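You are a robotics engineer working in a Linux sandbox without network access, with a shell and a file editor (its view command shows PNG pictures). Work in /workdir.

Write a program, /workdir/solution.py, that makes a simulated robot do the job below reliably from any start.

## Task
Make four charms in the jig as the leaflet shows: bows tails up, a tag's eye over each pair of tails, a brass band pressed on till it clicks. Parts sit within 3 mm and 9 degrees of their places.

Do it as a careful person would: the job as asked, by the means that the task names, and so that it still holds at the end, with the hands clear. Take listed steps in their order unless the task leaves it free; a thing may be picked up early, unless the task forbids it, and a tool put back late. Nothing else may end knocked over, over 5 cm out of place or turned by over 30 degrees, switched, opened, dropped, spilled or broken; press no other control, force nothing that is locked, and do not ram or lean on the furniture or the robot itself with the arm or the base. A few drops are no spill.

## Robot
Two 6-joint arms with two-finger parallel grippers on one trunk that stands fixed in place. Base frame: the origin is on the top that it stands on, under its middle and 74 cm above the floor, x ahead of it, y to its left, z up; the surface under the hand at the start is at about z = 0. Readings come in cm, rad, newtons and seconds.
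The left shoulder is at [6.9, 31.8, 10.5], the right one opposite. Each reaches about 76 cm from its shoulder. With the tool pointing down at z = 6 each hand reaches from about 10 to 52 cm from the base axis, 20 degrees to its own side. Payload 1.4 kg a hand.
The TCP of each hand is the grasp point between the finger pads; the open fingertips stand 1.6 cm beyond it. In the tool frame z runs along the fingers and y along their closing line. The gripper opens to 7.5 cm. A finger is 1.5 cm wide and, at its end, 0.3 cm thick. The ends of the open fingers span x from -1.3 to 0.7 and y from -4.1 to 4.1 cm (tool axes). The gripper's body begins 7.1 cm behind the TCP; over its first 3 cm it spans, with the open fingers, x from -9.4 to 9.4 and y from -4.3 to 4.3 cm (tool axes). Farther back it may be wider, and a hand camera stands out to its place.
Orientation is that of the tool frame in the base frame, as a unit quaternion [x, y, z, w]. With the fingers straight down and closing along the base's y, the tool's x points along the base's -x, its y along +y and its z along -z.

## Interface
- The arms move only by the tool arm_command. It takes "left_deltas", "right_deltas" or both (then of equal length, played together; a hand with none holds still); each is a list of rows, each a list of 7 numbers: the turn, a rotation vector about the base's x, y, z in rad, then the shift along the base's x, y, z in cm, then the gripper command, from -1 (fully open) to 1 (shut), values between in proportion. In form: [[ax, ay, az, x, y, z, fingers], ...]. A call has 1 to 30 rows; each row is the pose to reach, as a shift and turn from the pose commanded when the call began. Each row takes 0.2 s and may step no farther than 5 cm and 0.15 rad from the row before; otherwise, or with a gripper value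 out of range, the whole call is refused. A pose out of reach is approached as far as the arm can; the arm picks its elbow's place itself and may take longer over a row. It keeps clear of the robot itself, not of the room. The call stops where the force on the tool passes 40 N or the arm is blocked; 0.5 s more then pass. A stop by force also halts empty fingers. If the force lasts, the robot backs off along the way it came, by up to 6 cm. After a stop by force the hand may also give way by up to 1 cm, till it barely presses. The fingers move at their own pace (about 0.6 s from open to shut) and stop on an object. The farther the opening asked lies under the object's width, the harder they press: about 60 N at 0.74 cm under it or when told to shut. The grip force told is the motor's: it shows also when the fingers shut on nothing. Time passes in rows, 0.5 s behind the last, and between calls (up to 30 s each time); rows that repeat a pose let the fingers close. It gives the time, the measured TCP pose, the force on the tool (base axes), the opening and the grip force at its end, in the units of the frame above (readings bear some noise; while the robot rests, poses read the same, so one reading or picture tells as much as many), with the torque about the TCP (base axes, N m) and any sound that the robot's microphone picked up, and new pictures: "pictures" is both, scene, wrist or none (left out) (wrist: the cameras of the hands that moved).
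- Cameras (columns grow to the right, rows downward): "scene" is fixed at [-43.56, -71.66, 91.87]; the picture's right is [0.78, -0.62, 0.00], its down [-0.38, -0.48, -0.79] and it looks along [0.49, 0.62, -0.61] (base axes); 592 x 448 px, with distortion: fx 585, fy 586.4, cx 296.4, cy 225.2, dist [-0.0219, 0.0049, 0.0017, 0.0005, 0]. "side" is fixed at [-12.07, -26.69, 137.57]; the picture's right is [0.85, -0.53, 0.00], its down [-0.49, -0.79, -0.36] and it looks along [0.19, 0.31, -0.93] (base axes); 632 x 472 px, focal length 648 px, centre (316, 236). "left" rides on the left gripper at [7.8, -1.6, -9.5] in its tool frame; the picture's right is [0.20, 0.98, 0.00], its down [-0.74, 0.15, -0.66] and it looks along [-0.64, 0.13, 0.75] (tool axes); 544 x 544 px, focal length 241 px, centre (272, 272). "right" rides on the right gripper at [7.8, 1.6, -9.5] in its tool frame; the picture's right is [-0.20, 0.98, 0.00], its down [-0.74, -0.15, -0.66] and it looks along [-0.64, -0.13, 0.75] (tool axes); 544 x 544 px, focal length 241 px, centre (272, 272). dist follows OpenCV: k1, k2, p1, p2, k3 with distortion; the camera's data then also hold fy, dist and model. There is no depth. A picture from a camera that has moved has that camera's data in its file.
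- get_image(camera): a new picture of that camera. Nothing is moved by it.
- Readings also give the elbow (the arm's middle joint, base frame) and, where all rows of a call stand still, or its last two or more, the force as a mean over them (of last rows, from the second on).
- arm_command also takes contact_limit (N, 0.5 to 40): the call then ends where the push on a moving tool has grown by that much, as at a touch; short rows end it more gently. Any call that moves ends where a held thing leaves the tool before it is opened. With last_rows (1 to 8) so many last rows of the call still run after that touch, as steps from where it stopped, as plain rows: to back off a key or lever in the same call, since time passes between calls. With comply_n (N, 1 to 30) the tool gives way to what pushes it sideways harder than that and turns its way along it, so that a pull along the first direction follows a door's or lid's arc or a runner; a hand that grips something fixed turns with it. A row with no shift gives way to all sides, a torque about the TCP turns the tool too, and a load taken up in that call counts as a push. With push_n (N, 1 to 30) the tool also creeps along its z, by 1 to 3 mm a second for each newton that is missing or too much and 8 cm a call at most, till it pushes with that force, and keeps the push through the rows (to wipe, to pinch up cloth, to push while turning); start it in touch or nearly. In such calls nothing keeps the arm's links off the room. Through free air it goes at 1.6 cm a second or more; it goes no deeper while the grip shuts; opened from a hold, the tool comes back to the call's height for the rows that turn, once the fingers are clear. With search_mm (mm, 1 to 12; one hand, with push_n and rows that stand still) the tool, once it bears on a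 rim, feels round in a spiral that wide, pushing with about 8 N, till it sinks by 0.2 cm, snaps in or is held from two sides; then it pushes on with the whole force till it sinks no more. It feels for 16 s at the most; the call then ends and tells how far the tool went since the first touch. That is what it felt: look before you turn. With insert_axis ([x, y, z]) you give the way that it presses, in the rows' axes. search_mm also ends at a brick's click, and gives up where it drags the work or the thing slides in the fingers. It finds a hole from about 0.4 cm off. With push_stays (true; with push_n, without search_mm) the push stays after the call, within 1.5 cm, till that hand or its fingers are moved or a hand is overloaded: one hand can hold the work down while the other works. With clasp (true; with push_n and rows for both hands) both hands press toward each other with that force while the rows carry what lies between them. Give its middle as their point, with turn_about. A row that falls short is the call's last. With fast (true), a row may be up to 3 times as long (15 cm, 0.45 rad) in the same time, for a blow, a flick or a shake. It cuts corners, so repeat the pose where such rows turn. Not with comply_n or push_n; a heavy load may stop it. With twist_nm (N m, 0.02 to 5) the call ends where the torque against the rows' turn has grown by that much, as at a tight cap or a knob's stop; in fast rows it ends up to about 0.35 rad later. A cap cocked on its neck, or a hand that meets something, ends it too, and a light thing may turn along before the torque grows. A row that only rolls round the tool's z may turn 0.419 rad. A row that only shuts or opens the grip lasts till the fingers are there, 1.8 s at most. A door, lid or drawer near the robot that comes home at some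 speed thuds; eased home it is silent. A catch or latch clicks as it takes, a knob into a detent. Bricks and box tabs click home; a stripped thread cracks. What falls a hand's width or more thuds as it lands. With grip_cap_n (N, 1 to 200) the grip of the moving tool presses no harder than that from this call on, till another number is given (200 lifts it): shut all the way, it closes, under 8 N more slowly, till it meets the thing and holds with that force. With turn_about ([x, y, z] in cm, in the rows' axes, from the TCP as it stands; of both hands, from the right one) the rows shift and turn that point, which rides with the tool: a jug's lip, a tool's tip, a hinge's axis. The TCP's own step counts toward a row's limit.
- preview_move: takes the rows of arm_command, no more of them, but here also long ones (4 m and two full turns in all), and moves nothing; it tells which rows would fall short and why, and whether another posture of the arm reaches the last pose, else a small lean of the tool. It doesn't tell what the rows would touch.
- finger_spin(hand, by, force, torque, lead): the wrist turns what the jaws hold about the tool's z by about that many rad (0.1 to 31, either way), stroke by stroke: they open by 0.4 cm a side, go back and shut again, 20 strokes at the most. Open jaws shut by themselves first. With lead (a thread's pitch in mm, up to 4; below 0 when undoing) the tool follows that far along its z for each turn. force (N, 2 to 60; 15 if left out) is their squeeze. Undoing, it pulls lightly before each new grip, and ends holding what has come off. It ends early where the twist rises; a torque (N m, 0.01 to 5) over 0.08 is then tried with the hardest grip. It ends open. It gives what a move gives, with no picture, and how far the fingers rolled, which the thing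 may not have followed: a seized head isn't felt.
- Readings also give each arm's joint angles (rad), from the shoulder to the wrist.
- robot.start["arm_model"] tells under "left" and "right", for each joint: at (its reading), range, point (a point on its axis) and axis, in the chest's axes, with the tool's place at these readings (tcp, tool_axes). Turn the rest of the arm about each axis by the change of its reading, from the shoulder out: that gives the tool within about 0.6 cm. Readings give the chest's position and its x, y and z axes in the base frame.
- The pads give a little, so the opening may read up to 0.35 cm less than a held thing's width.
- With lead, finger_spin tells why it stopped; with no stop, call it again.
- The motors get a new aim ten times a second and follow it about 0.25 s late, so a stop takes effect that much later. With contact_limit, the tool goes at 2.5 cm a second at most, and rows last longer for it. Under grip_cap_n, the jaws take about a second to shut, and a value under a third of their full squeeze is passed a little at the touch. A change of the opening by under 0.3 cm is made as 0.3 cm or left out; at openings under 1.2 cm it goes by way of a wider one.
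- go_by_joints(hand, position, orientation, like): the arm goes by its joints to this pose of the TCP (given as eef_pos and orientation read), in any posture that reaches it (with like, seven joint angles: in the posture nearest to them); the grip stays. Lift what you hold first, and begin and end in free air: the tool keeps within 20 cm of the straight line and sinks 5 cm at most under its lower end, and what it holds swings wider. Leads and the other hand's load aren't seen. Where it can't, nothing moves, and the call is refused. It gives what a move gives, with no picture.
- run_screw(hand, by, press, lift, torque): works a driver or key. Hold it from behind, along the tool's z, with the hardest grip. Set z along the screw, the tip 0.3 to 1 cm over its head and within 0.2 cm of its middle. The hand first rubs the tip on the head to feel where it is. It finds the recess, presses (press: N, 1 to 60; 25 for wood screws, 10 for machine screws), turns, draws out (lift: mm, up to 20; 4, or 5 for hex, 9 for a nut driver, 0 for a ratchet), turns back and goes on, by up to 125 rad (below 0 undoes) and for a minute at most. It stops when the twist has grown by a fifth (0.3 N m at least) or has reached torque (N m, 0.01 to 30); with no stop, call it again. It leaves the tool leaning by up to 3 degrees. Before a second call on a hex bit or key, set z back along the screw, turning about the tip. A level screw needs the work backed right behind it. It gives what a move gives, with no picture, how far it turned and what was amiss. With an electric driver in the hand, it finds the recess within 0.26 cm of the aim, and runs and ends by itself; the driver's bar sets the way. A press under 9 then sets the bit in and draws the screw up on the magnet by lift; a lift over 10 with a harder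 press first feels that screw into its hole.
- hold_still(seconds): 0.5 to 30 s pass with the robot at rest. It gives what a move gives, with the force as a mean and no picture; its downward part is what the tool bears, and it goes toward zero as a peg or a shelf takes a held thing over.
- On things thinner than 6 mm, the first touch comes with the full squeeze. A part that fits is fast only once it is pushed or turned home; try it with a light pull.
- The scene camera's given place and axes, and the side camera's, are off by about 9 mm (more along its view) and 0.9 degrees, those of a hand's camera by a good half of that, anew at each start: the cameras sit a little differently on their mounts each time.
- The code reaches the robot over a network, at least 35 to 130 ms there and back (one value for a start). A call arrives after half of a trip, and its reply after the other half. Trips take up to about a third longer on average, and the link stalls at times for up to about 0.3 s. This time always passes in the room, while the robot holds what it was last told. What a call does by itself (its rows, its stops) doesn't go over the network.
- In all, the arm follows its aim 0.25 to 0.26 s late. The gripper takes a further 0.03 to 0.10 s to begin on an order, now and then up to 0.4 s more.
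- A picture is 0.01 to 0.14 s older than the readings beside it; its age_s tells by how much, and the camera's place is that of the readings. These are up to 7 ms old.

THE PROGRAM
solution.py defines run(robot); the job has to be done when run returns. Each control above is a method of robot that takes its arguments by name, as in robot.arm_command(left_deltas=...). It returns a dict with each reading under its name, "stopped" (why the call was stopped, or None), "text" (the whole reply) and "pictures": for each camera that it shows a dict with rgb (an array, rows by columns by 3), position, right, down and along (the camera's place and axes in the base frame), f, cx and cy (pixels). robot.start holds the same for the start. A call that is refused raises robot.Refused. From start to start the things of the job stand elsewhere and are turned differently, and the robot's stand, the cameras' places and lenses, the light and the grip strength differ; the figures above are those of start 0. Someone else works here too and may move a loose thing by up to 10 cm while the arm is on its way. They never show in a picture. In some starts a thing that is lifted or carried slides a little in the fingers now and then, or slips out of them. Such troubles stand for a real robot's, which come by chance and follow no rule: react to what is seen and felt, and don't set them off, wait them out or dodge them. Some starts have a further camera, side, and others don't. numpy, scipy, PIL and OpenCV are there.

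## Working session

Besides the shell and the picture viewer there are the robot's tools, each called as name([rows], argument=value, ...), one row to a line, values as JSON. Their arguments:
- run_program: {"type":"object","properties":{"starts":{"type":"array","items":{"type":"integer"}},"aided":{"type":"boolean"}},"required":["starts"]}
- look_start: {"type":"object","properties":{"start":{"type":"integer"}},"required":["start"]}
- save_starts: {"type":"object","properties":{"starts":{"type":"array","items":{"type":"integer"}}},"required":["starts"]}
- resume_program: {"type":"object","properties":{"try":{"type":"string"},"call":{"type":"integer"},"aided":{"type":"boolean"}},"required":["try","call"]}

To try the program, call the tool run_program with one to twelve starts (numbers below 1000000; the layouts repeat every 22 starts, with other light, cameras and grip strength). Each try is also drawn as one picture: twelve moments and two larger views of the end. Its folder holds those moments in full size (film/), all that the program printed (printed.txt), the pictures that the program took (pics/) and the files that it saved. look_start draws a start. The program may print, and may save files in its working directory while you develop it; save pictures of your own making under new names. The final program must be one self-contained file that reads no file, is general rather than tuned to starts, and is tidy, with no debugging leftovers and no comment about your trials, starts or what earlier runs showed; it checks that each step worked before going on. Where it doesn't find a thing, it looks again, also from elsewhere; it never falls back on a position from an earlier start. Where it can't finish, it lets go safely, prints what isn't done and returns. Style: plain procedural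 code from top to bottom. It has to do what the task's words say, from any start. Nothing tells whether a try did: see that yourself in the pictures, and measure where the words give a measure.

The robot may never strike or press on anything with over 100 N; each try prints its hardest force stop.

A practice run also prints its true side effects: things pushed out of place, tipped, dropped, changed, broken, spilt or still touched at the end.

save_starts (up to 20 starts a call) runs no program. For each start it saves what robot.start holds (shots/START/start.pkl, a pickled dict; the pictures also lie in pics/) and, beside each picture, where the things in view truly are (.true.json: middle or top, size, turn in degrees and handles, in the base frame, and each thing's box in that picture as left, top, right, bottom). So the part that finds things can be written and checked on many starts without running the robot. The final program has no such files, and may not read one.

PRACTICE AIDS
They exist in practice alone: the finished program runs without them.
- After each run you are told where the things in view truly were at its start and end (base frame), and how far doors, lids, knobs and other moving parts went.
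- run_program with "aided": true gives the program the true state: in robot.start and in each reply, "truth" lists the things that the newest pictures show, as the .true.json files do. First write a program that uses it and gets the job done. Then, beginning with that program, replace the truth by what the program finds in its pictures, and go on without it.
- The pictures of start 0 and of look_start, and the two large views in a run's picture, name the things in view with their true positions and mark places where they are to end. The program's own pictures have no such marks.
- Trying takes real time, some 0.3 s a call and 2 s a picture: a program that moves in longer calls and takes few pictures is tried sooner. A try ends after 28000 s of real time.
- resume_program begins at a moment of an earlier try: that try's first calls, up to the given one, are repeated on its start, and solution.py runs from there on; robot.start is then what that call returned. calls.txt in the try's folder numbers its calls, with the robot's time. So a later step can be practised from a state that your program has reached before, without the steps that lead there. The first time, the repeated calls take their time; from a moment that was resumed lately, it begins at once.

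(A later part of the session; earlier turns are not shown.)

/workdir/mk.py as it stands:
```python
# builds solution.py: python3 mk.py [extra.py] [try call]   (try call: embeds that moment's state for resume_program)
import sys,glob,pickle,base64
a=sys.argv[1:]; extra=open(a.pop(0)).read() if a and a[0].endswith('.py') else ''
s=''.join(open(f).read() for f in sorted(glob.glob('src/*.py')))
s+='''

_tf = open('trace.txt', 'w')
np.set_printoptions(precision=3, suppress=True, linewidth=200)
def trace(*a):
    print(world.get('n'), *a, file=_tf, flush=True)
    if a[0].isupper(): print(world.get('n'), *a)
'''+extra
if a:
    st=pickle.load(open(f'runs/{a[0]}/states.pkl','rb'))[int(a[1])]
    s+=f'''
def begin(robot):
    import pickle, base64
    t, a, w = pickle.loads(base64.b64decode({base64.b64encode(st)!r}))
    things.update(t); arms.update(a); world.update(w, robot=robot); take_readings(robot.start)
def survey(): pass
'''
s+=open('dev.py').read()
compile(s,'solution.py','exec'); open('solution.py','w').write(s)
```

```bash
cd /workdir && cat src/c_see.py
```

```text
# ---------------------------------------------------------------- pictures

def view_of(hand, picture):
    """A picture with the arm's readings and its maps of colour."""
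    rgb = picture['rgb'].astype(np.float32)
    soft = cv2.GaussianBlur(rgb, (0, 0), 0.8)
    total = soft.sum(2) + 15
    return dict(hand=hand, rgb=rgb, q=arms[hand]['q'], gap=arms[hand]['gap'], f=picture['f'],
                centre=np.array([picture['cx'], picture['cy']]) - 0.5, light=total / 3,
                red=(soft[..., 0] - soft[..., 1]) / total, yellow=(soft[..., 1] - soft[..., 2]) / total)


def colour_mask(view, colour):
    red, yellow = view['red'], view['yellow']
    if colour == 'green':
        return (red < -0.2) & (yellow > 0.04)
    if colour == 'grey':
        return (abs(red) < 0.1) & (abs(yellow) < 0.05) & (view['light'] > 45)
    if colour == 'wood':
        return (red > 0.02) & (red + 2 * yellow > 0.17)
    if colour == 'brass':
        return (red > -0.05) & (yellow > 0.18)
    if colour == 'brass on red':
        return (red > 0) & (yellow > 0.1)
    return red > 0.3


def pixels(view, points):
    return points[..., :2] / np.maximum(points[..., 2:], 0.5) * view['f'] + view['centre']


def tool_pose(hand, q=None):
    """Where the tool truly is, as far as the filter knows."""
    arm = arms[hand]
    return forward(hand, (arm['q'] if q is None else q) + arm['bias'] + arm['play'])


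def pose_of(name):
    thing = things[name]
    return tool_pose(thing['hand']) @ thing['pose'] if thing['hand'] else thing['pose']


def camera_pose(view):
    return tool_pose(view['hand'], view['q']) @ arms[view['hand']]['mount']


def corners_of(boxes):
    return np.array([[b[i, 0], b[j, 1], b[k, 2]] for b in boxes for i in (0, 1) for j in (0, 1) for k in (0, 1)])


def gripper_mask(view):
    """True where the hand's own fingers and body fill the picture."""
    if 'mask' not in view:
        finger = np.array([[0.7, -0.05, 1.62], [0.7, 0.36, 1.62], [-0.75, -0.05, 1.55], [0.7, 2.6, -5.2],
                           [0.7, -0.05, -6.5], [-4.1, -0.05, -2.4], [-7, 0, -7], [-7, 3, -7], [0.7, 2.6, -6.5]])
        hulls = [(finger + [0, view['gap'] / 2, 0]) * [1, side, 1] for side in (-1, 1)]
        hulls.append(corners_of(np.array([box(-9, 1, -6, 6, -14, -6)])))
        mask = np.zeros(view['light'].shape, np.uint8)
        for hull in hulls:
            uv = pixels(view, apply(inv(arms[view['hand']]['mount']), hull))
            cv2.fillConvexPoly(mask, cv2.convexHull(np.rint(uv).astype(np.int32)), 1)
        view['mask'] = cv2.dilate(mask, np.ones((3, 3))) > 0
    return view['mask']


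def in_sight(view, uv):
    at = np.rint(uv).astype(int)
    inside = ((at >= 4) & (at < np.array(view['light'].shape[::-1]) - 4)).all(-1)
    at = at * inside[..., None]
    return inside & ~gripper_mask(view)[at[..., 1], at[..., 0]]


def behind(points, eye, boxes):
    """True for the points that one of the boxes hides from the eye."""
    ray = (eye - points)[:, None] + 1e-9
    a = (boxes[:, 0] + 0.03 - points[:, None]) / ray
    b = (boxes[:, 1] - 0.03 - points[:, None]) / ray
    enter, leave = np.minimum(a, b).max(2), np.maximum(a, b).min(2)
    return ((enter < leave) & (enter > 0) & (enter < 1)).any(1)


def outline(view, edges, X):
    """Of edges at pose X before the camera: the points on view, their outward normals in the picture, their colours."""
    point, along, out, colour = (edges[:, k:k + 3].copy() for k in (0, 3, 6, 9))
    when, radius, angle = edges[:, 12:].T
    ray = inv(X)[:3, 3] - point
    ray /= norm(ray, axis=1)[:, None]
    r = radius > 0
    across = np.cross(along[r], ray[r])
    across /= norm(across, axis=1)[:, None] + 1e-9
    out[r] = np.cos(angle[r, None]) * across + np.sin(angle[r, None]) * np.cross(ray[r], across)
    along[r] = np.cross(ray[r], out[r])
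    point += radius[:, None] * out
    uv = pixels(view, apply(X, point))
    normal = (pixels(view, apply(X, point + 1e-3 * along)) - uv)[:, ::-1] * [1, -1]
    normal *= np.sign(((pixels(view, apply(X, point + 1e-3 * out)) - uv) * normal).sum(1))[:, None]
    normal /= norm(normal, axis=1)[:, None] + 1e-12
    shown = (when * (ray * out).sum(1) >= 0) & (apply(X, point)[:, 2] > 2)
    return point[shown], normal[shown], colour[shown]


def nearest_steps(view, uv, normal, colour, reach):
    """Along each normal, the offset and the strength of the best step in colour."""
    s = np.arange(-reach - 2.5, reach + 2.6, 0.5)
    profile = 0
    for k in (-1, 0, 1):
        at = (uv[:, None] + normal[:, None] * s[:, None] + k * (normal[:, ::-1] * [1, -1])[:, None]).astype(np.float32)
        profile = profile + cv2.remap(view['rgb'], at[..., 0], at[..., 1], cv2.INTER_LINEAR, None, cv2.BORDER_REPLICATE) / 3
    taps = (-0.06, -0.25, -0.5, -0.48, 0, 0.48, 0.5, 0.25, 0.06)
    slope = sum(tap * profile[:, k:len(s) - 8 + k] for k, tap in enumerate(taps))
    s = s[4:-4]
    step = np.where(colour.any(1)[:, None], np.einsum('nsc,nc->ns', slope, colour), norm(slope, axis=2))
    peak = (step[:, 1:-1] >= step[:, :-2]) & (step[:, 1:-1] > step[:, 2:])
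    k = np.argmax(peak * step[:, 1:-1] * np.exp(-0.5 * (s[1:-1] / reach) ** 2), 1) + 1
    n = np.arange(len(uv))
    a, b, c = step[n, k - 1], step[n, k], step[n, k + 1]
    return s[k] + np.clip(0.25 * (a - c) / np.minimum(a - 2 * b + c, -1e-6), -0.5, 0.5), b * peak[n, k - 1]


def fit_edges(sights, X0, prior, start, reaches):
    """Moves a shape from pose X0 (before the camera) until its edges meet those in the pictures.

    sights lists (view, edges, test for points that can be seen). Gives the move, its
    covariance, the number of points on view and the share of them that met an edge.
    """
    move, stiffness = np.array(start, float), inv(prior)
    for reach in reaches:
        X = X0 @ to_pose(move)
        found, count = [], 0
        for view, edges, visible in sights:
            point, normal, colour = outline(view, edges, X)
            keep = visible(point, X)
            if keep.sum() < 6:
                return move, prior, 0, 0.0
            point, normal, colour = point[keep], normal[keep], colour[keep]
            uv = pixels(view, apply(X, point))
            offset, strength = nearest_steps(view, uv, normal, colour, reach)
            found.append(np.c_[point, normal, uv + normal * offset[:, None]][strength > 6])
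            count += len(point)
        point, normal, target = np.split(np.vstack(found), [3, 5], axis=1)
        noise = max(0.25, reach / 10) ** 2 * (1 + len(point) / 20)
        for width in np.array([1, 0.5, 0.25, 0.2, 0.2]) * max(reach, 2.5):
            X = X0 @ to_pose(move)
            seen = apply(X, point)
            miss = ((target - pixels(view, seen)) * normal).sum(1)
            pull = np.c_[normal, -(normal * seen[:, :2]).sum(1) / seen[:, 2]] * view['f'] / seen[:, 2:]
            J = np.c_[np.cross(point, pull @ X[:3, :3]), pull @ X0[:3, :3]]
            weighted = J.T / (1 + (miss / width) ** 2) / noise
            covariance = inv(weighted @ J + stiffness)
            move = move + covariance @ (weighted @ miss - stiffness @ move)
    return move, covariance, count, (abs(miss) < 1).sum() / count


def calibrate_mount(hand, views):
    """Finds the camera's true place on the hand from the outlines of the fingers."""
    X0 = inv(arms[hand]['mount'])
    axis = np.arange(-1.5, 1.51, 0.1)
    shifts = np.stack(np.meshgrid(axis, axis, axis), -1).reshape(-1, 3)
    image = np.mean([cv2.GaussianBlur(np.sqrt(view['rgb']), (0, 0), 1.5) for view in views], 0)
    du, dv = cv2.Sobel(image, -1, 1, 0), cv2.Sobel(image, -1, 0, 1)
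    score = 0
    for point, normal, _ in zip(*outline(views[0], finger_edges(hand, views[0]['gap']), X0)):
        u, v = np.clip(np.rint(pixels(views[0], apply(X0, point + shifts))), 0, len(image) - 1).astype(int).T
        score = score + np.minimum(norm(du[v, u] * normal[0] + dv[v, u] * normal[1], axis=1), 3)
    sights = [(view, finger_edges(hand, view['gap']), lambda point, X: np.ones(len(point), bool)) for view in views]
    prior = np.diag([0.02] * 3 + [1.0] * 3) ** 2
    move, _, _, share = fit_edges(sights, X0, prior, np.r_[0, 0, 0, shifts[score.argmax()]], (6, 3, 2))
    arms[hand]['mount'] = inv(X0 @ to_pose(move))
    return share


# ---------------------------------------------------------------- the filter
# Its state has six numbers for each thing (a small move of it) and two sets of six for
# each arm: the joints' lasting bias, and their play, which fades as the arm moves on.

BIAS = np.array([0.01, 0.03, 0.03, 0.04, 0.04, 0.04])
PLAY = np.array([0.003, 0.004, 0.005, 0.006, 0.004, 0.004])
ON_TABLE = (0.001, 0.001, 0.2, 4.0, 4.0, 0.01)
FIT_ERROR = (0.002, 0.002, 0.002, 0.01, 0.01, 0.01)


def slot(key):
    if key not in world['slots']:
        world['slots'].append(key)
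        world['cov'] = np.pad(world['cov'], (0, 6))
    k = 6 * world['slots'].index(key)
    return slice(k, k + 6)


def set_spread(key, spread, pose=EYE):
    s, axes = slot(key), np.kron(np.eye(2), pose[:3, :3])
    world['cov'][s, :] = world['cov'][:, s] = 0
    world['cov'][s, s] = axes.T @ np.diag(np.square(spread)) @ axes


def set_thing(name, pose, spread, hand=None):
    """Notes a thing's pose and how unsure that is, in the base's axes or those of the hand that holds it."""
    things.setdefault(name, {}).update(kind=name.split()[0], pose=pose, hand=hand)
    set_spread(name, spread, pose)


def loosen(name):
    """Allows for a thing having been nudged along the table."""
    world['cov'][slot(name), slot(name)] += np.diag(np.square((0, 0, 0.01, 0.15, 0.15, 0)))


def fade_play(hand, q):
    arm, s = arms[hand], slot((hand, 'play'))
    keep = 0.97 * np.exp(-norm(q - arm['q_seen']) / 0.4) if (q != arm['q_seen']).any() else 1.0
    world['cov'][s, :] *= keep
    world['cov'][:, s] *= keep
    world['cov'][s, s] += np.diag(PLAY ** 2 * (1 - keep ** 2))
    arm.update(play=arm['play'] * keep, q_seen=q)


def align(view, name, reaches=(8, 4, 2), least=0.55, start=None, search=()):
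    """Matches a thing in a picture and, if it fits, lets the filter learn from it.

    The match begins at the expected pose, or at start. While it is poor, it is begun
    anew on rings round that pose, whose radii search lists.
    """
    hand, thing = view['hand'], things[name]
    fade_play(hand, view['q'])
    camera = camera_pose(view)
    pose = pose_of(name)
    H = np.zeros((6, len(world['cov'])))
    H[:, slot(name)] = np.eye(6)
    if not thing['hand']:
        tool = tool_pose(hand, view['q'])
        J = [to_vector(inv(pose) @ tool @ inv(tool_pose(hand, view['q'] + 1e-5 * e)) @ pose) / 1e-5 for e in np.eye(6)]
        H[:, slot((hand, 'bias'))] = H[:, slot((hand, 'play'))] = np.transpose(J)
    prior = H @ world['cov'] @ H.T + np.diag(np.square(FIT_ERROR))
    blockers = [(inv(pose_of(other)) @ pose, SHAPES[things[other]['kind']][0]) for other in things
                if norm(pose_of(other)[:3, 3] - pose[:3, 3]) < 20 and (other != name or name in FIXTURES)]

    def visible(point, X):
        keep = in_sight(view, pixels(view, apply(X, point)))
        for T, boxes in blockers:
            keep &= ~behind(apply(T, point), apply(T, inv(X)[:3, 3]), boxes)
        return keep

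    def fit(aside):
        first = (np.zeros(6) if start is None else to_vector(inv(pose) @ start)) + np.r_[0, 0, 0, aside, 0]
        return fit_edges([(view, SHAPES[thing['kind']][1], visible)], inv(camera) @ pose, prior, first, reaches)

    enough = 0.15 * len(SHAPES[thing['kind']][1])
    move, covariance, count, share = fit((0, 0))
    for radius in search:
        if count >= enough and share < 0.8:
            best = max((fit(radius * np.array([np.cos(a), np.sin(a)])) for a in np.arange(8) * 45 * DEG),
                       key=lambda result: result[3] * (result[2] >= enough))
            if best[3] > share + 0.15:
                move, covariance, count, share = best
    surprise = move @ inv(prior) @ move
    trace('align', name, count, round(share, 2), round(surprise, 1), move, np.sqrt(np.diag(covariance)))
    if count < enough or share < least or (surprise > 60 and (share < 0.8 or count < 60)):
        return False
    gain = world['cov'] @ H.T @ inv(prior)
    change = gain @ move
    world['cov'] -= gain @ (prior - covariance) @ gain.T
    for key in world['slots']:
        if key in things:
            things[key]['pose'] = things[key]['pose'] @ to_pose(change[slot(key)])
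        elif key[0] in HANDS:
            arms[key[0]][key[1]] = arms[key[0]][key[1]] + change[slot(key)]
    return True


# ---------------------------------------------------------------- the table from above

def grid_of(xs, ys):
    return np.stack(np.meshgrid(xs, ys, indexing='ij'), -1)


CELL = 0.5
GRID = grid_of(np.arange(-10, 80, CELL), np.arange(-95, 95, CELL))


def top_map(views, colour, height, grid=GRID):
    """Per cell of the grid: 1 where the views show that colour, -1 where another, 0 where unseen."""
    votes, weights = 0, 0
    points = np.dstack([grid, np.full(grid.shape[:2], height)])
    for view in views:
        camera = camera_pose(view)
        seen = apply(inv(camera), points)
        uv = pixels(view, seen).astype(np.float32)
        steepness = (camera[2, 3] - height) / norm(seen, axis=2)
        weight = in_sight(view, uv) * (seen[..., 2] > 2) * (steepness > 0.3) * steepness ** 2
        mask = colour_mask(view, colour).astype(np.float32)
        votes = votes + weight * (2 * cv2.remap(mask, uv[..., 0], uv[..., 1], cv2.INTER_LINEAR) - 1)
        weights = weights + weight
    return (votes / (weights + 0.01)).astype(np.float32)


def plan_view(x, y, border=1.5):
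    return [(-x - border, x + border, -y - border, y + border, -1), (-x, x, -y, y, 1)]


# Per kind: its colour, the height at which that is looked for, and the patches that do (1) and don't (-1)
# have it. The bow is one that lies flat, with its tails along x.
LOOKS = {'jig': ('grey', 1.0, plan_view(4.25, 15)),
         'holder': ('wood', 1.2, plan_view(5.4, 7.4)),
         'rest': ('wood', 0.7, plan_view(6.6, 8.8)),
         'leaflet': ('grey', 0.0, [(-2.5, 5, -26, 26, -1), (0, 12, -21, 21, 1)]),
         'tag': ('red', 0.2, plan_view(2.6, 0.9, 0.9)),
         'bow': ('red', 0.4, [(-1, 4.8, -3.1, 3.1, -1), (-0.2, 2, -2.5, 2.5, 0), (0.2, 1.6, -2.1, 2.1, 1),
                              (0, 1.8, -0.5, 0.5, 0), (1.8, 4, -0.2, 0.2, 1)])}


def best_match(image, grid, kind):
    """The score (up to 1) and the pose of the place in a map that looks most like that kind of thing."""
    patches = LOOKS[kind][2]
    cell = grid[1, 0, 0] - grid[0, 0, 0]
    half = int(np.hypot(*np.abs(patches[0])[[1, 3]]) / cell) + 1
    offsets = grid_of(*[np.arange(-half, half + 1) * cell] * 2)
    best = (-1, EYE)
    for yaw in np.arange(-90, 270 if kind == 'bow' else 90, 4) * DEG:
        x, y = (offsets @ turn('z', yaw)[:2, :2]).transpose(2, 0, 1)
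        kernel = np.zeros(x.shape, np.float32)
        for x0, x1, y0, y1, sign in patches:
            kernel[(x >= x0) & (x <= x1) & (y >= y0) & (y <= y1)] = sign
        kernel /= 2 * np.where(kernel > 0, (kernel > 0).sum(), (kernel < 0).sum())
        score = cv2.filter2D(image, -1, kernel, borderType=cv2.BORDER_CONSTANT)
        at = np.unravel_index(score.argmax(), score.shape)
        if score[at] > best[0]:
            best = (score[at], shift(*grid[at]) @ turn('z', yaw))
    return best


def begin(robot):
    world.clear(), arms.clear(), things.clear()
    world.update(robot=robot, slots=[], cov=np.zeros((0, 0)), count=0, empty=[], green=np.zeros(GRID.shape[:2], bool))
    arms.update({hand: dict(grip=-1.0, bias=np.zeros(6), play=np.zeros(6), failed=[]) for hand in HANDS})
    take_readings(robot.start)
    for hand, arm in arms.items():
        picture = robot.start['pictures'][hand]
        camera = shift(*picture['position'])
        camera[:3, :3] = Rotation.from_matrix(np.transpose([picture[k] for k in ('right', 'down', 'along')])).as_matrix()
        arm.update(aim=arm['read'], mount=inv(arm['read']) @ camera, q_seen=arm['q'])
        set_spread((hand, 'bias'), BIAS)
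        set_spread((hand, 'play'), PLAY)
```

```bash
cd /workdir && cat src/e_find.py; python3 mk.py; cat evt.py
```

```text
# ---------------------------------------------------------------- finding things
# A part with a home rests at a known pose on a fixture. A part's doubt grows when it
# was poorly seen or has given trouble.

NEAR, FAR, INWARD = (20, 16, 0), (25, 20, 16 * DEG), (23, 16, -22 * DEG)    # radius, height, lean
ROUNDS = (((45,), (NEAR, FAR)), ((-55, -10, 30, 70), (NEAR, FAR)), ((-85, -35, 15, 60, 100), (INWARD, NEAR)))
STORES = {'holder': ('bow', SLOTS, 0.8), 'rest': ('tag', BERTHS, 1.8)}


def floor_at(point, reach=0.0):
    """The height of the table, or of a fixture, at or near this point."""
    top = 0.0
    for name in set(FIXTURES) & set(things):
        boxes = SHAPES[name][0]
        xy = apply(inv(pose_of(name)), point)[:2]
        near = norm(np.maximum(np.maximum(boxes[:, 0, :2] - xy, xy - boxes[:, 1, :2]), 0), axis=1) <= reach
        top = max([top, *boxes[near, 1, 2]])
    return top


def rest_part(name, pose, leeway=0.3):
    """Notes that a part rests on something level, about that many cm from this pose."""
    set_thing(name, pose, (0.003, 0.003, leeway / 5, leeway, leeway, 0.01))


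def add_part(kind, pose, **facts):
    world['count'] += 1
    name = f"{kind} {world['count']}"
    rest_part(name, pose)
    things[name].update({'doubt': 0.0, 'lying': False, **facts})
    return name


def follow_home(name):
    fixture, place = things[name]['home']
    rest_part(name, pose_of(fixture) @ place, 0.3 if things[name]['kind'] == 'tag' else 0.1)


def loose_parts(kind):
    return [name for name in things if things[name]['kind'] == kind and 'station' not in things[name]]


def on_ray(view, uv, height):
    camera = camera_pose(view)
    ray = camera[:3, :3] @ [*((uv - view['centre']) / view['f']), 1]
    return camera[:3, 3] + ray * (height - camera[2, 3]) / min(ray[2], -1e-3)


def hides(name, point, eye, margin):
    """Whether a thing, grown by the margin, holds the point or lies between it and the eye."""
    pose, boxes = pose_of(name), SHAPES[things[name]['kind']][0]
    return (gap_to_boxes(np.array([[*point, margin]]), pose, boxes)[0] < 0
            or behind(apply(inv(pose), [point]), apply(inv(pose), eye), boxes + [[-margin], [margin]])[0])


def blobs(view, colour, height, smallest, largest):
    """The spots on the table or a fixture, with their distances, over which a picture shows a patch of that colour."""
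    mask = (colour_mask(view, colour) & ~gripper_mask(view)).astype(np.uint8)
    stats = cv2.connectedComponentsWithStats(cv2.morphologyEx(mask, cv2.MORPH_CLOSE, np.ones((5, 5))))[2]
    camera = camera_pose(view)
    found = []
    for left, top, columns, rows, area in stats[1:]:
        for level in (0, PLATE, 1.6):
            point = on_ray(view, np.array([left + (columns - 1) / 2, top + (rows - 1) / 2]), level + height)
            if floor_at(point, 0.4) < level + 0.15:
                break
        size = np.sqrt(area) * apply(inv(camera), point)[2] / view['f']
        distance = norm(point - camera[:3, 3])
        if (smallest < size < largest and distance < 60 and -8 < point[0] < 62
                and world['right edge'] < point[1] < world['left edge'] and not hides('leaflet', point, camera[:3, 3], 0.3)
                and not any(hides(name, point, camera[:3, 3], 0.3 + distance / 30) for name, thing in things.items()
                            if 'home' in thing and thing['doubt'] < 5 and (thing['kind'] == 'band') == (colour == 'brass'))):
            found.append((np.r_[point[:2], level], distance))
    return found


def sightings(view, kind):
    """The poses and distances of the parts of a kind that a picture shows away from their homes."""
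    if kind == 'band':
        return [(shift(*point), distance) for point, distance in blobs(view, 'brass', 0.85, 0.5, 1.7)]
    found = []
    for point, distance in blobs(view, 'red', 0.3, 1.0, 4.0):
        grid = point[:2] + grid_of(*[np.arange(-7, 7, 0.125)] * 2)
        image = top_map([view], 'red', point[2] + LOOKS[kind][1], grid)
        score, pose = best_match(image, grid, kind)
        trace('stray', kind, point, score)
        if score > 0.7 and score > best_match(image, grid, 'bow' if kind == 'tag' else 'tag')[0]:
            pose = shift(z=point[2]) @ pose
            found.append((pose @ LAID if kind == 'bow' else eye_first(view, pose), distance))
    return found


def sample(view, image, pose, points):
    uv = pixels(view, apply(inv(camera_pose(view)) @ pose, points)).astype(np.float32)
    return cv2.remap(image, uv[None, :, 0], uv[None, :, 1], cv2.INTER_LINEAR)[0]


def circle(radius, z):
    return np.array([(radius * np.cos(a), radius * np.sin(a), z) for a in np.arange(12) * 30 * DEG])


def eye_first(view, pose):
    """A tag's pose, turned round if the picture shows its eye at the other end."""
    eye = np.vstack([circle(0.12, 0.2), circle(0.25, 0.2)]) + [EYE_X, 0, 0]
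    return min((pose, pose @ turn('z', np.pi)), key=lambda P: sample(view, view['rgb'][..., 0], P, eye).min())


def looks_upright(view, name):
    """Whether a band shows the dark rim of its bore inside its top."""
    bore, top = (sample(view, view['rgb'][..., 0], pose_of(name), ring) for ring in (circle(0.2, 0.92), circle(0.5, 0.97)))
    trace('bore', name, np.median(bore / (top + 1)))
    return np.median(bore / (top + 1)) < 0.85


def twist_of(view, pose):
    """How far a bow has turned about its tails from this pose in the hand; the grip squashes and skews its loops."""
    X = inv(arms[view['hand']]['mount'])
    loop = np.array([(0.3 * np.cos(b), 1.2 + 0.88 * np.sin(b) * np.cos(a), 0.9 + 0.78 * np.sin(b) * np.sin(a))
                     for a in np.arange(0, 360, 30) * DEG for b in np.arange(30, 151, 30) * DEG])
    corner = np.rint(pixels(view, apply(X @ pose, (0, 0, 0.9)))).astype(int) - 48
    window = np.s_[corner[1]:corner[1] + 96, corner[0]:corner[0] + 96]
    usable, red = ~gripper_mask(view)[window], colour_mask(view, 'red')[window]

    def overlap(twist, squash):
        mask = np.zeros(red.shape, np.uint8)
        for side in (-1, 1):
            uv = pixels(view, apply(X, apply(pose @ turn('z', twist), loop * [1, side, 1]) * [1, squash, 1])) - corner
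            cv2.fillConvexPoly(mask, cv2.convexHull(np.rint(uv * 8).astype(np.int32)), 1, shift=3)
        return (mask & red)[usable].sum() / ((mask | red)[usable].sum() + 1)

    score, twist = max((overlap(twist, squash), twist) for twist in np.arange(-45, 46, 1.5) * DEG
                       for squash in (0.58, 0.66, 0.74, 0.85, 1.0))
    trace('twist', round(score, 2), twist / DEG, yaw_of(inv(pose)) / DEG)
    return twist - 10 * DEG * np.sin(2 * yaw_of(inv(pose))) if score > 0.65 else 0.0


def shows_part(view, kind, pose):
    """Whether a picture shows a part's colour where the part would be at that pose."""
    points = {'bow': [(0, 0, z) for z in (2.3, 2.7, 3.1, 3.5)] + [(0, y, 1.3) for y in (-1.7, -1.1, 1.1, 1.7)],
              'tag': [(x, y, 0.3) for x in (-2, -1, 0, 1) for y in (-0.5, 0.5)],
              'band': np.vstack([circle(0.45, 0.7), circle(0.45, 1.0)])}[kind]
    points = np.array(points)[in_sight(view, pixels(view, apply(inv(camera_pose(view)) @ pose, points)))]
    mask = cv2.dilate(colour_mask(view, 'brass on red' if kind == 'band' else 'red').astype(np.float32), np.ones((3, 3)))
    share = sample(view, mask, pose, points).mean() if len(points) > 3 else 0.0
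    trace('colour', kind, len(points), share)
    return share > 0.6


def find_parts(views, kind):
    """Notes the parts of a kind that the pictures show and that are not known yet."""
    groups = []
    for pose, distance in sorted([found for view in views for found in sightings(view, kind)], key=lambda found: found[1]):
        for group in groups:
            if apart(group[0], pose) < (0.8 if kind == 'band' else 2) + distance / 40:
                group.append(pose)
                break
        else:
            groups.append([pose])
    trace('parts', kind, [(g[0][:3, 3].round(1), len(g)) for g in groups])
    for group in groups:
        if all(apart(group[0], pose_of(name)) > 1.6 for name in loose_parts(kind)):
            in_vain = sum(apart(group[0], pose) < 2 for pose in world['empty'])
            add_part(kind, group[0], doubt=3 / len(group) ** 2 + 3 * in_vain, lying=kind == 'bow')


def match_fixture(views, name):
    colour, height, _ = LOOKS[name]
    image = top_map(views, colour, height)
    for known in set(FIXTURES) & set(things) - {name}:
        x, y, _ = apply(inv(pose_of(known)), np.dstack([GRID, image])).transpose(2, 0, 1)
        image[(abs(x) < SHAPES[known][0][0, 1, 0] + 1) & (abs(y) < SHAPES[known][0][0, 1, 1] + 1)] = -1
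    return best_match(image, GRID, name)


def find_jig(views):
    """Finds the jig in single pictures, since the arms' errors are not known yet."""
    seen = False
    for score, pose, view in sorted([(*match_fixture([view], 'jig'), view) for view in views], key=lambda match: -match[0]):
        if not seen:
            set_thing('jig', pose, ON_TABLE)
        seen |= score > 0.4 and align(view, 'jig', (16, 8, 4, 2), 0.7, match_fixture([view], 'jig')[1])
    if not seen:
        things.pop('jig', None)


def find_fixture(views, name):
    """Finds a thing that stands loose on the table, or finds it again if it was moved."""
    before = dict(things.get(name, {}))
    if before and sum(align(view, name, (10, 5, 2), 0.7) for view in views):
        return
    score, pose = match_fixture(views, name)
    trace('fixture', name, score, pose[:2, 3])
    if score < 0.62:
        return
    if before and name in STORES and pose[:3, 0] @ before['pose'][:3, 0] < 0:
        pose = pose @ turn('z', np.pi)
    set_thing(name, pose, (0.001, 0.001, 0.06, 1, 1, 0.01))
    if not sum(align(view, name, (10, 5, 2), 0.7) for view in views):
        del things[name]
        things.update({name: before} if before else {})
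    elif name in STORES and not before:
        kind, places, z = STORES[name]
        for x, y in places:
            add_part(kind, pose_of(name) @ shift(x, y, z), home=(name, shift(x, y, z)))


def take_stock(views, kind='band'):
    """Brings what is known of the table and of the things on it up to date."""
    if 'jig' not in things:
        find_jig(views)
    for name in ('leaflet', 'holder', 'rest') if 'jig' in things else ():
        find_fixture(views, name)
    world['green'] |= top_map(views, 'green', 0.0) > 0.3
    across = GRID[0, world['green'][(GRID[:, 0, 0] > 0) & (GRID[:, 0, 0] < 65)].sum(0) * CELL > 4, 1]
    world['left edge'], world['right edge'] = across.max(initial=40), across.min(initial=-40)
    for name in things:
        if 'home' in things[name]:
            follow_home(name)
    for hand in HANDS:
        arms[hand]['parking'] = parking(hand)
    for wanted in {'band', kind} if 'leaflet' in things else ():
        find_parts(views, wanted)


def look_round(swings, rings):
    """Takes pictures with each arm turned by these angles toward its own side."""
    views = []
    for hand in HANDS[::-1]:
        park(other(hand))
        arms[hand]['grip'] = -1.0
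        for q in [polar(hand, swing * DEG * SIDE[hand], *ring) for swing in swings for ring in rings]:
            if clearance(hand, q, 7.5) > 1.5 and travel(hand, forward(hand, q), pictures='wrist'):
                views.append(view_of(hand, world['reply']['pictures'][hand]))
    return views


def first_look():
    """Draws both arms in and looks ahead and inward, where the arms have room at any stand."""
    play({hand: joint_path(hand, [polar(hand, arms[hand]['q'][0], *NEAR)]) for hand in HANDS})
    views = []
    for left, right in (((0, FAR), (0, FAR)), ((0, NEAR), (35, FAR)), ((0, NEAR), (65, NEAR)), ((-35, FAR), (0, NEAR)),
                        ((-65, NEAR), (0, NEAR))):
        goals = {hand: polar(hand, swing * DEG, *ring) for hand, (swing, ring) in zip(HANDS, (left, right))}
        moves = {hand: joint_path(hand, [q]) for hand, q in goals.items() if norm(q - arms[hand]['q']) > 0.1}
        reply = play(moves, pictures='wrist')
        views += [view_of(hand, reply['pictures'][hand]) for hand in moves]
    return views


def survey():
    """Looks round, more widely each time, until everything is found."""
    views = first_look()
    for hand in HANDS:
        share = calibrate_mount(hand, [view for view in views if view['hand'] == hand])
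        trace('mount', hand, share)
    take_stock(views)
    for swings, rings in ROUNDS:
        for name in loose_parts('band'):
            del things[name]
        views += look_round(swings, rings)
        take_stock(views)
        missing = {*FIXTURES, 'leaflet'} - set(things)
        if not missing and len(loose_parts('band')) >= len(STATIONS):
            break
    require(not missing, f"the {' and the '.join(sorted(missing))} could not be found")
# places at which a thing shows up anew while no hand holds it
import sys
from lg import *
for d in sys.argv[1:]:
    L=load(d); known=[]; out=[]; cnt={}
    for k,(m,kw,r) in enumerate(L):
        if 'truth' not in r or 'left_eef_pos' not in r: continue
        for t in r['truth']:
            n=t['name'].split()[-1]; c=np.array(t.get('centre',t.get('top')))
            if any(np.linalg.norm(c-r[h+'_eef_pos'])<4.5 and r[h+'_finger_force']>3 and r[h+'_finger_gap']>0.05 for h in('left','right')): continue
            if any(a==n and np.linalg.norm(c-b)<0.6 for a,b in known): continue
            known.append((n,c)); cnt[n]=cnt.get(n,0)+1
            near=any(np.linalg.norm(c-r[h+'_eef_pos'])<4.5 for h in('left','right'))
            if cnt[n]>(4 if n in('bow','tag','band') else 1) and not(near and t['tilt']<12 and c[2]>2.5): out.append(f"{k}:{n}{c.tolist()} t{t['tilt']}{' near' if near else ''}")
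    print(d,len(L),'; '.join(out[:8]))
```

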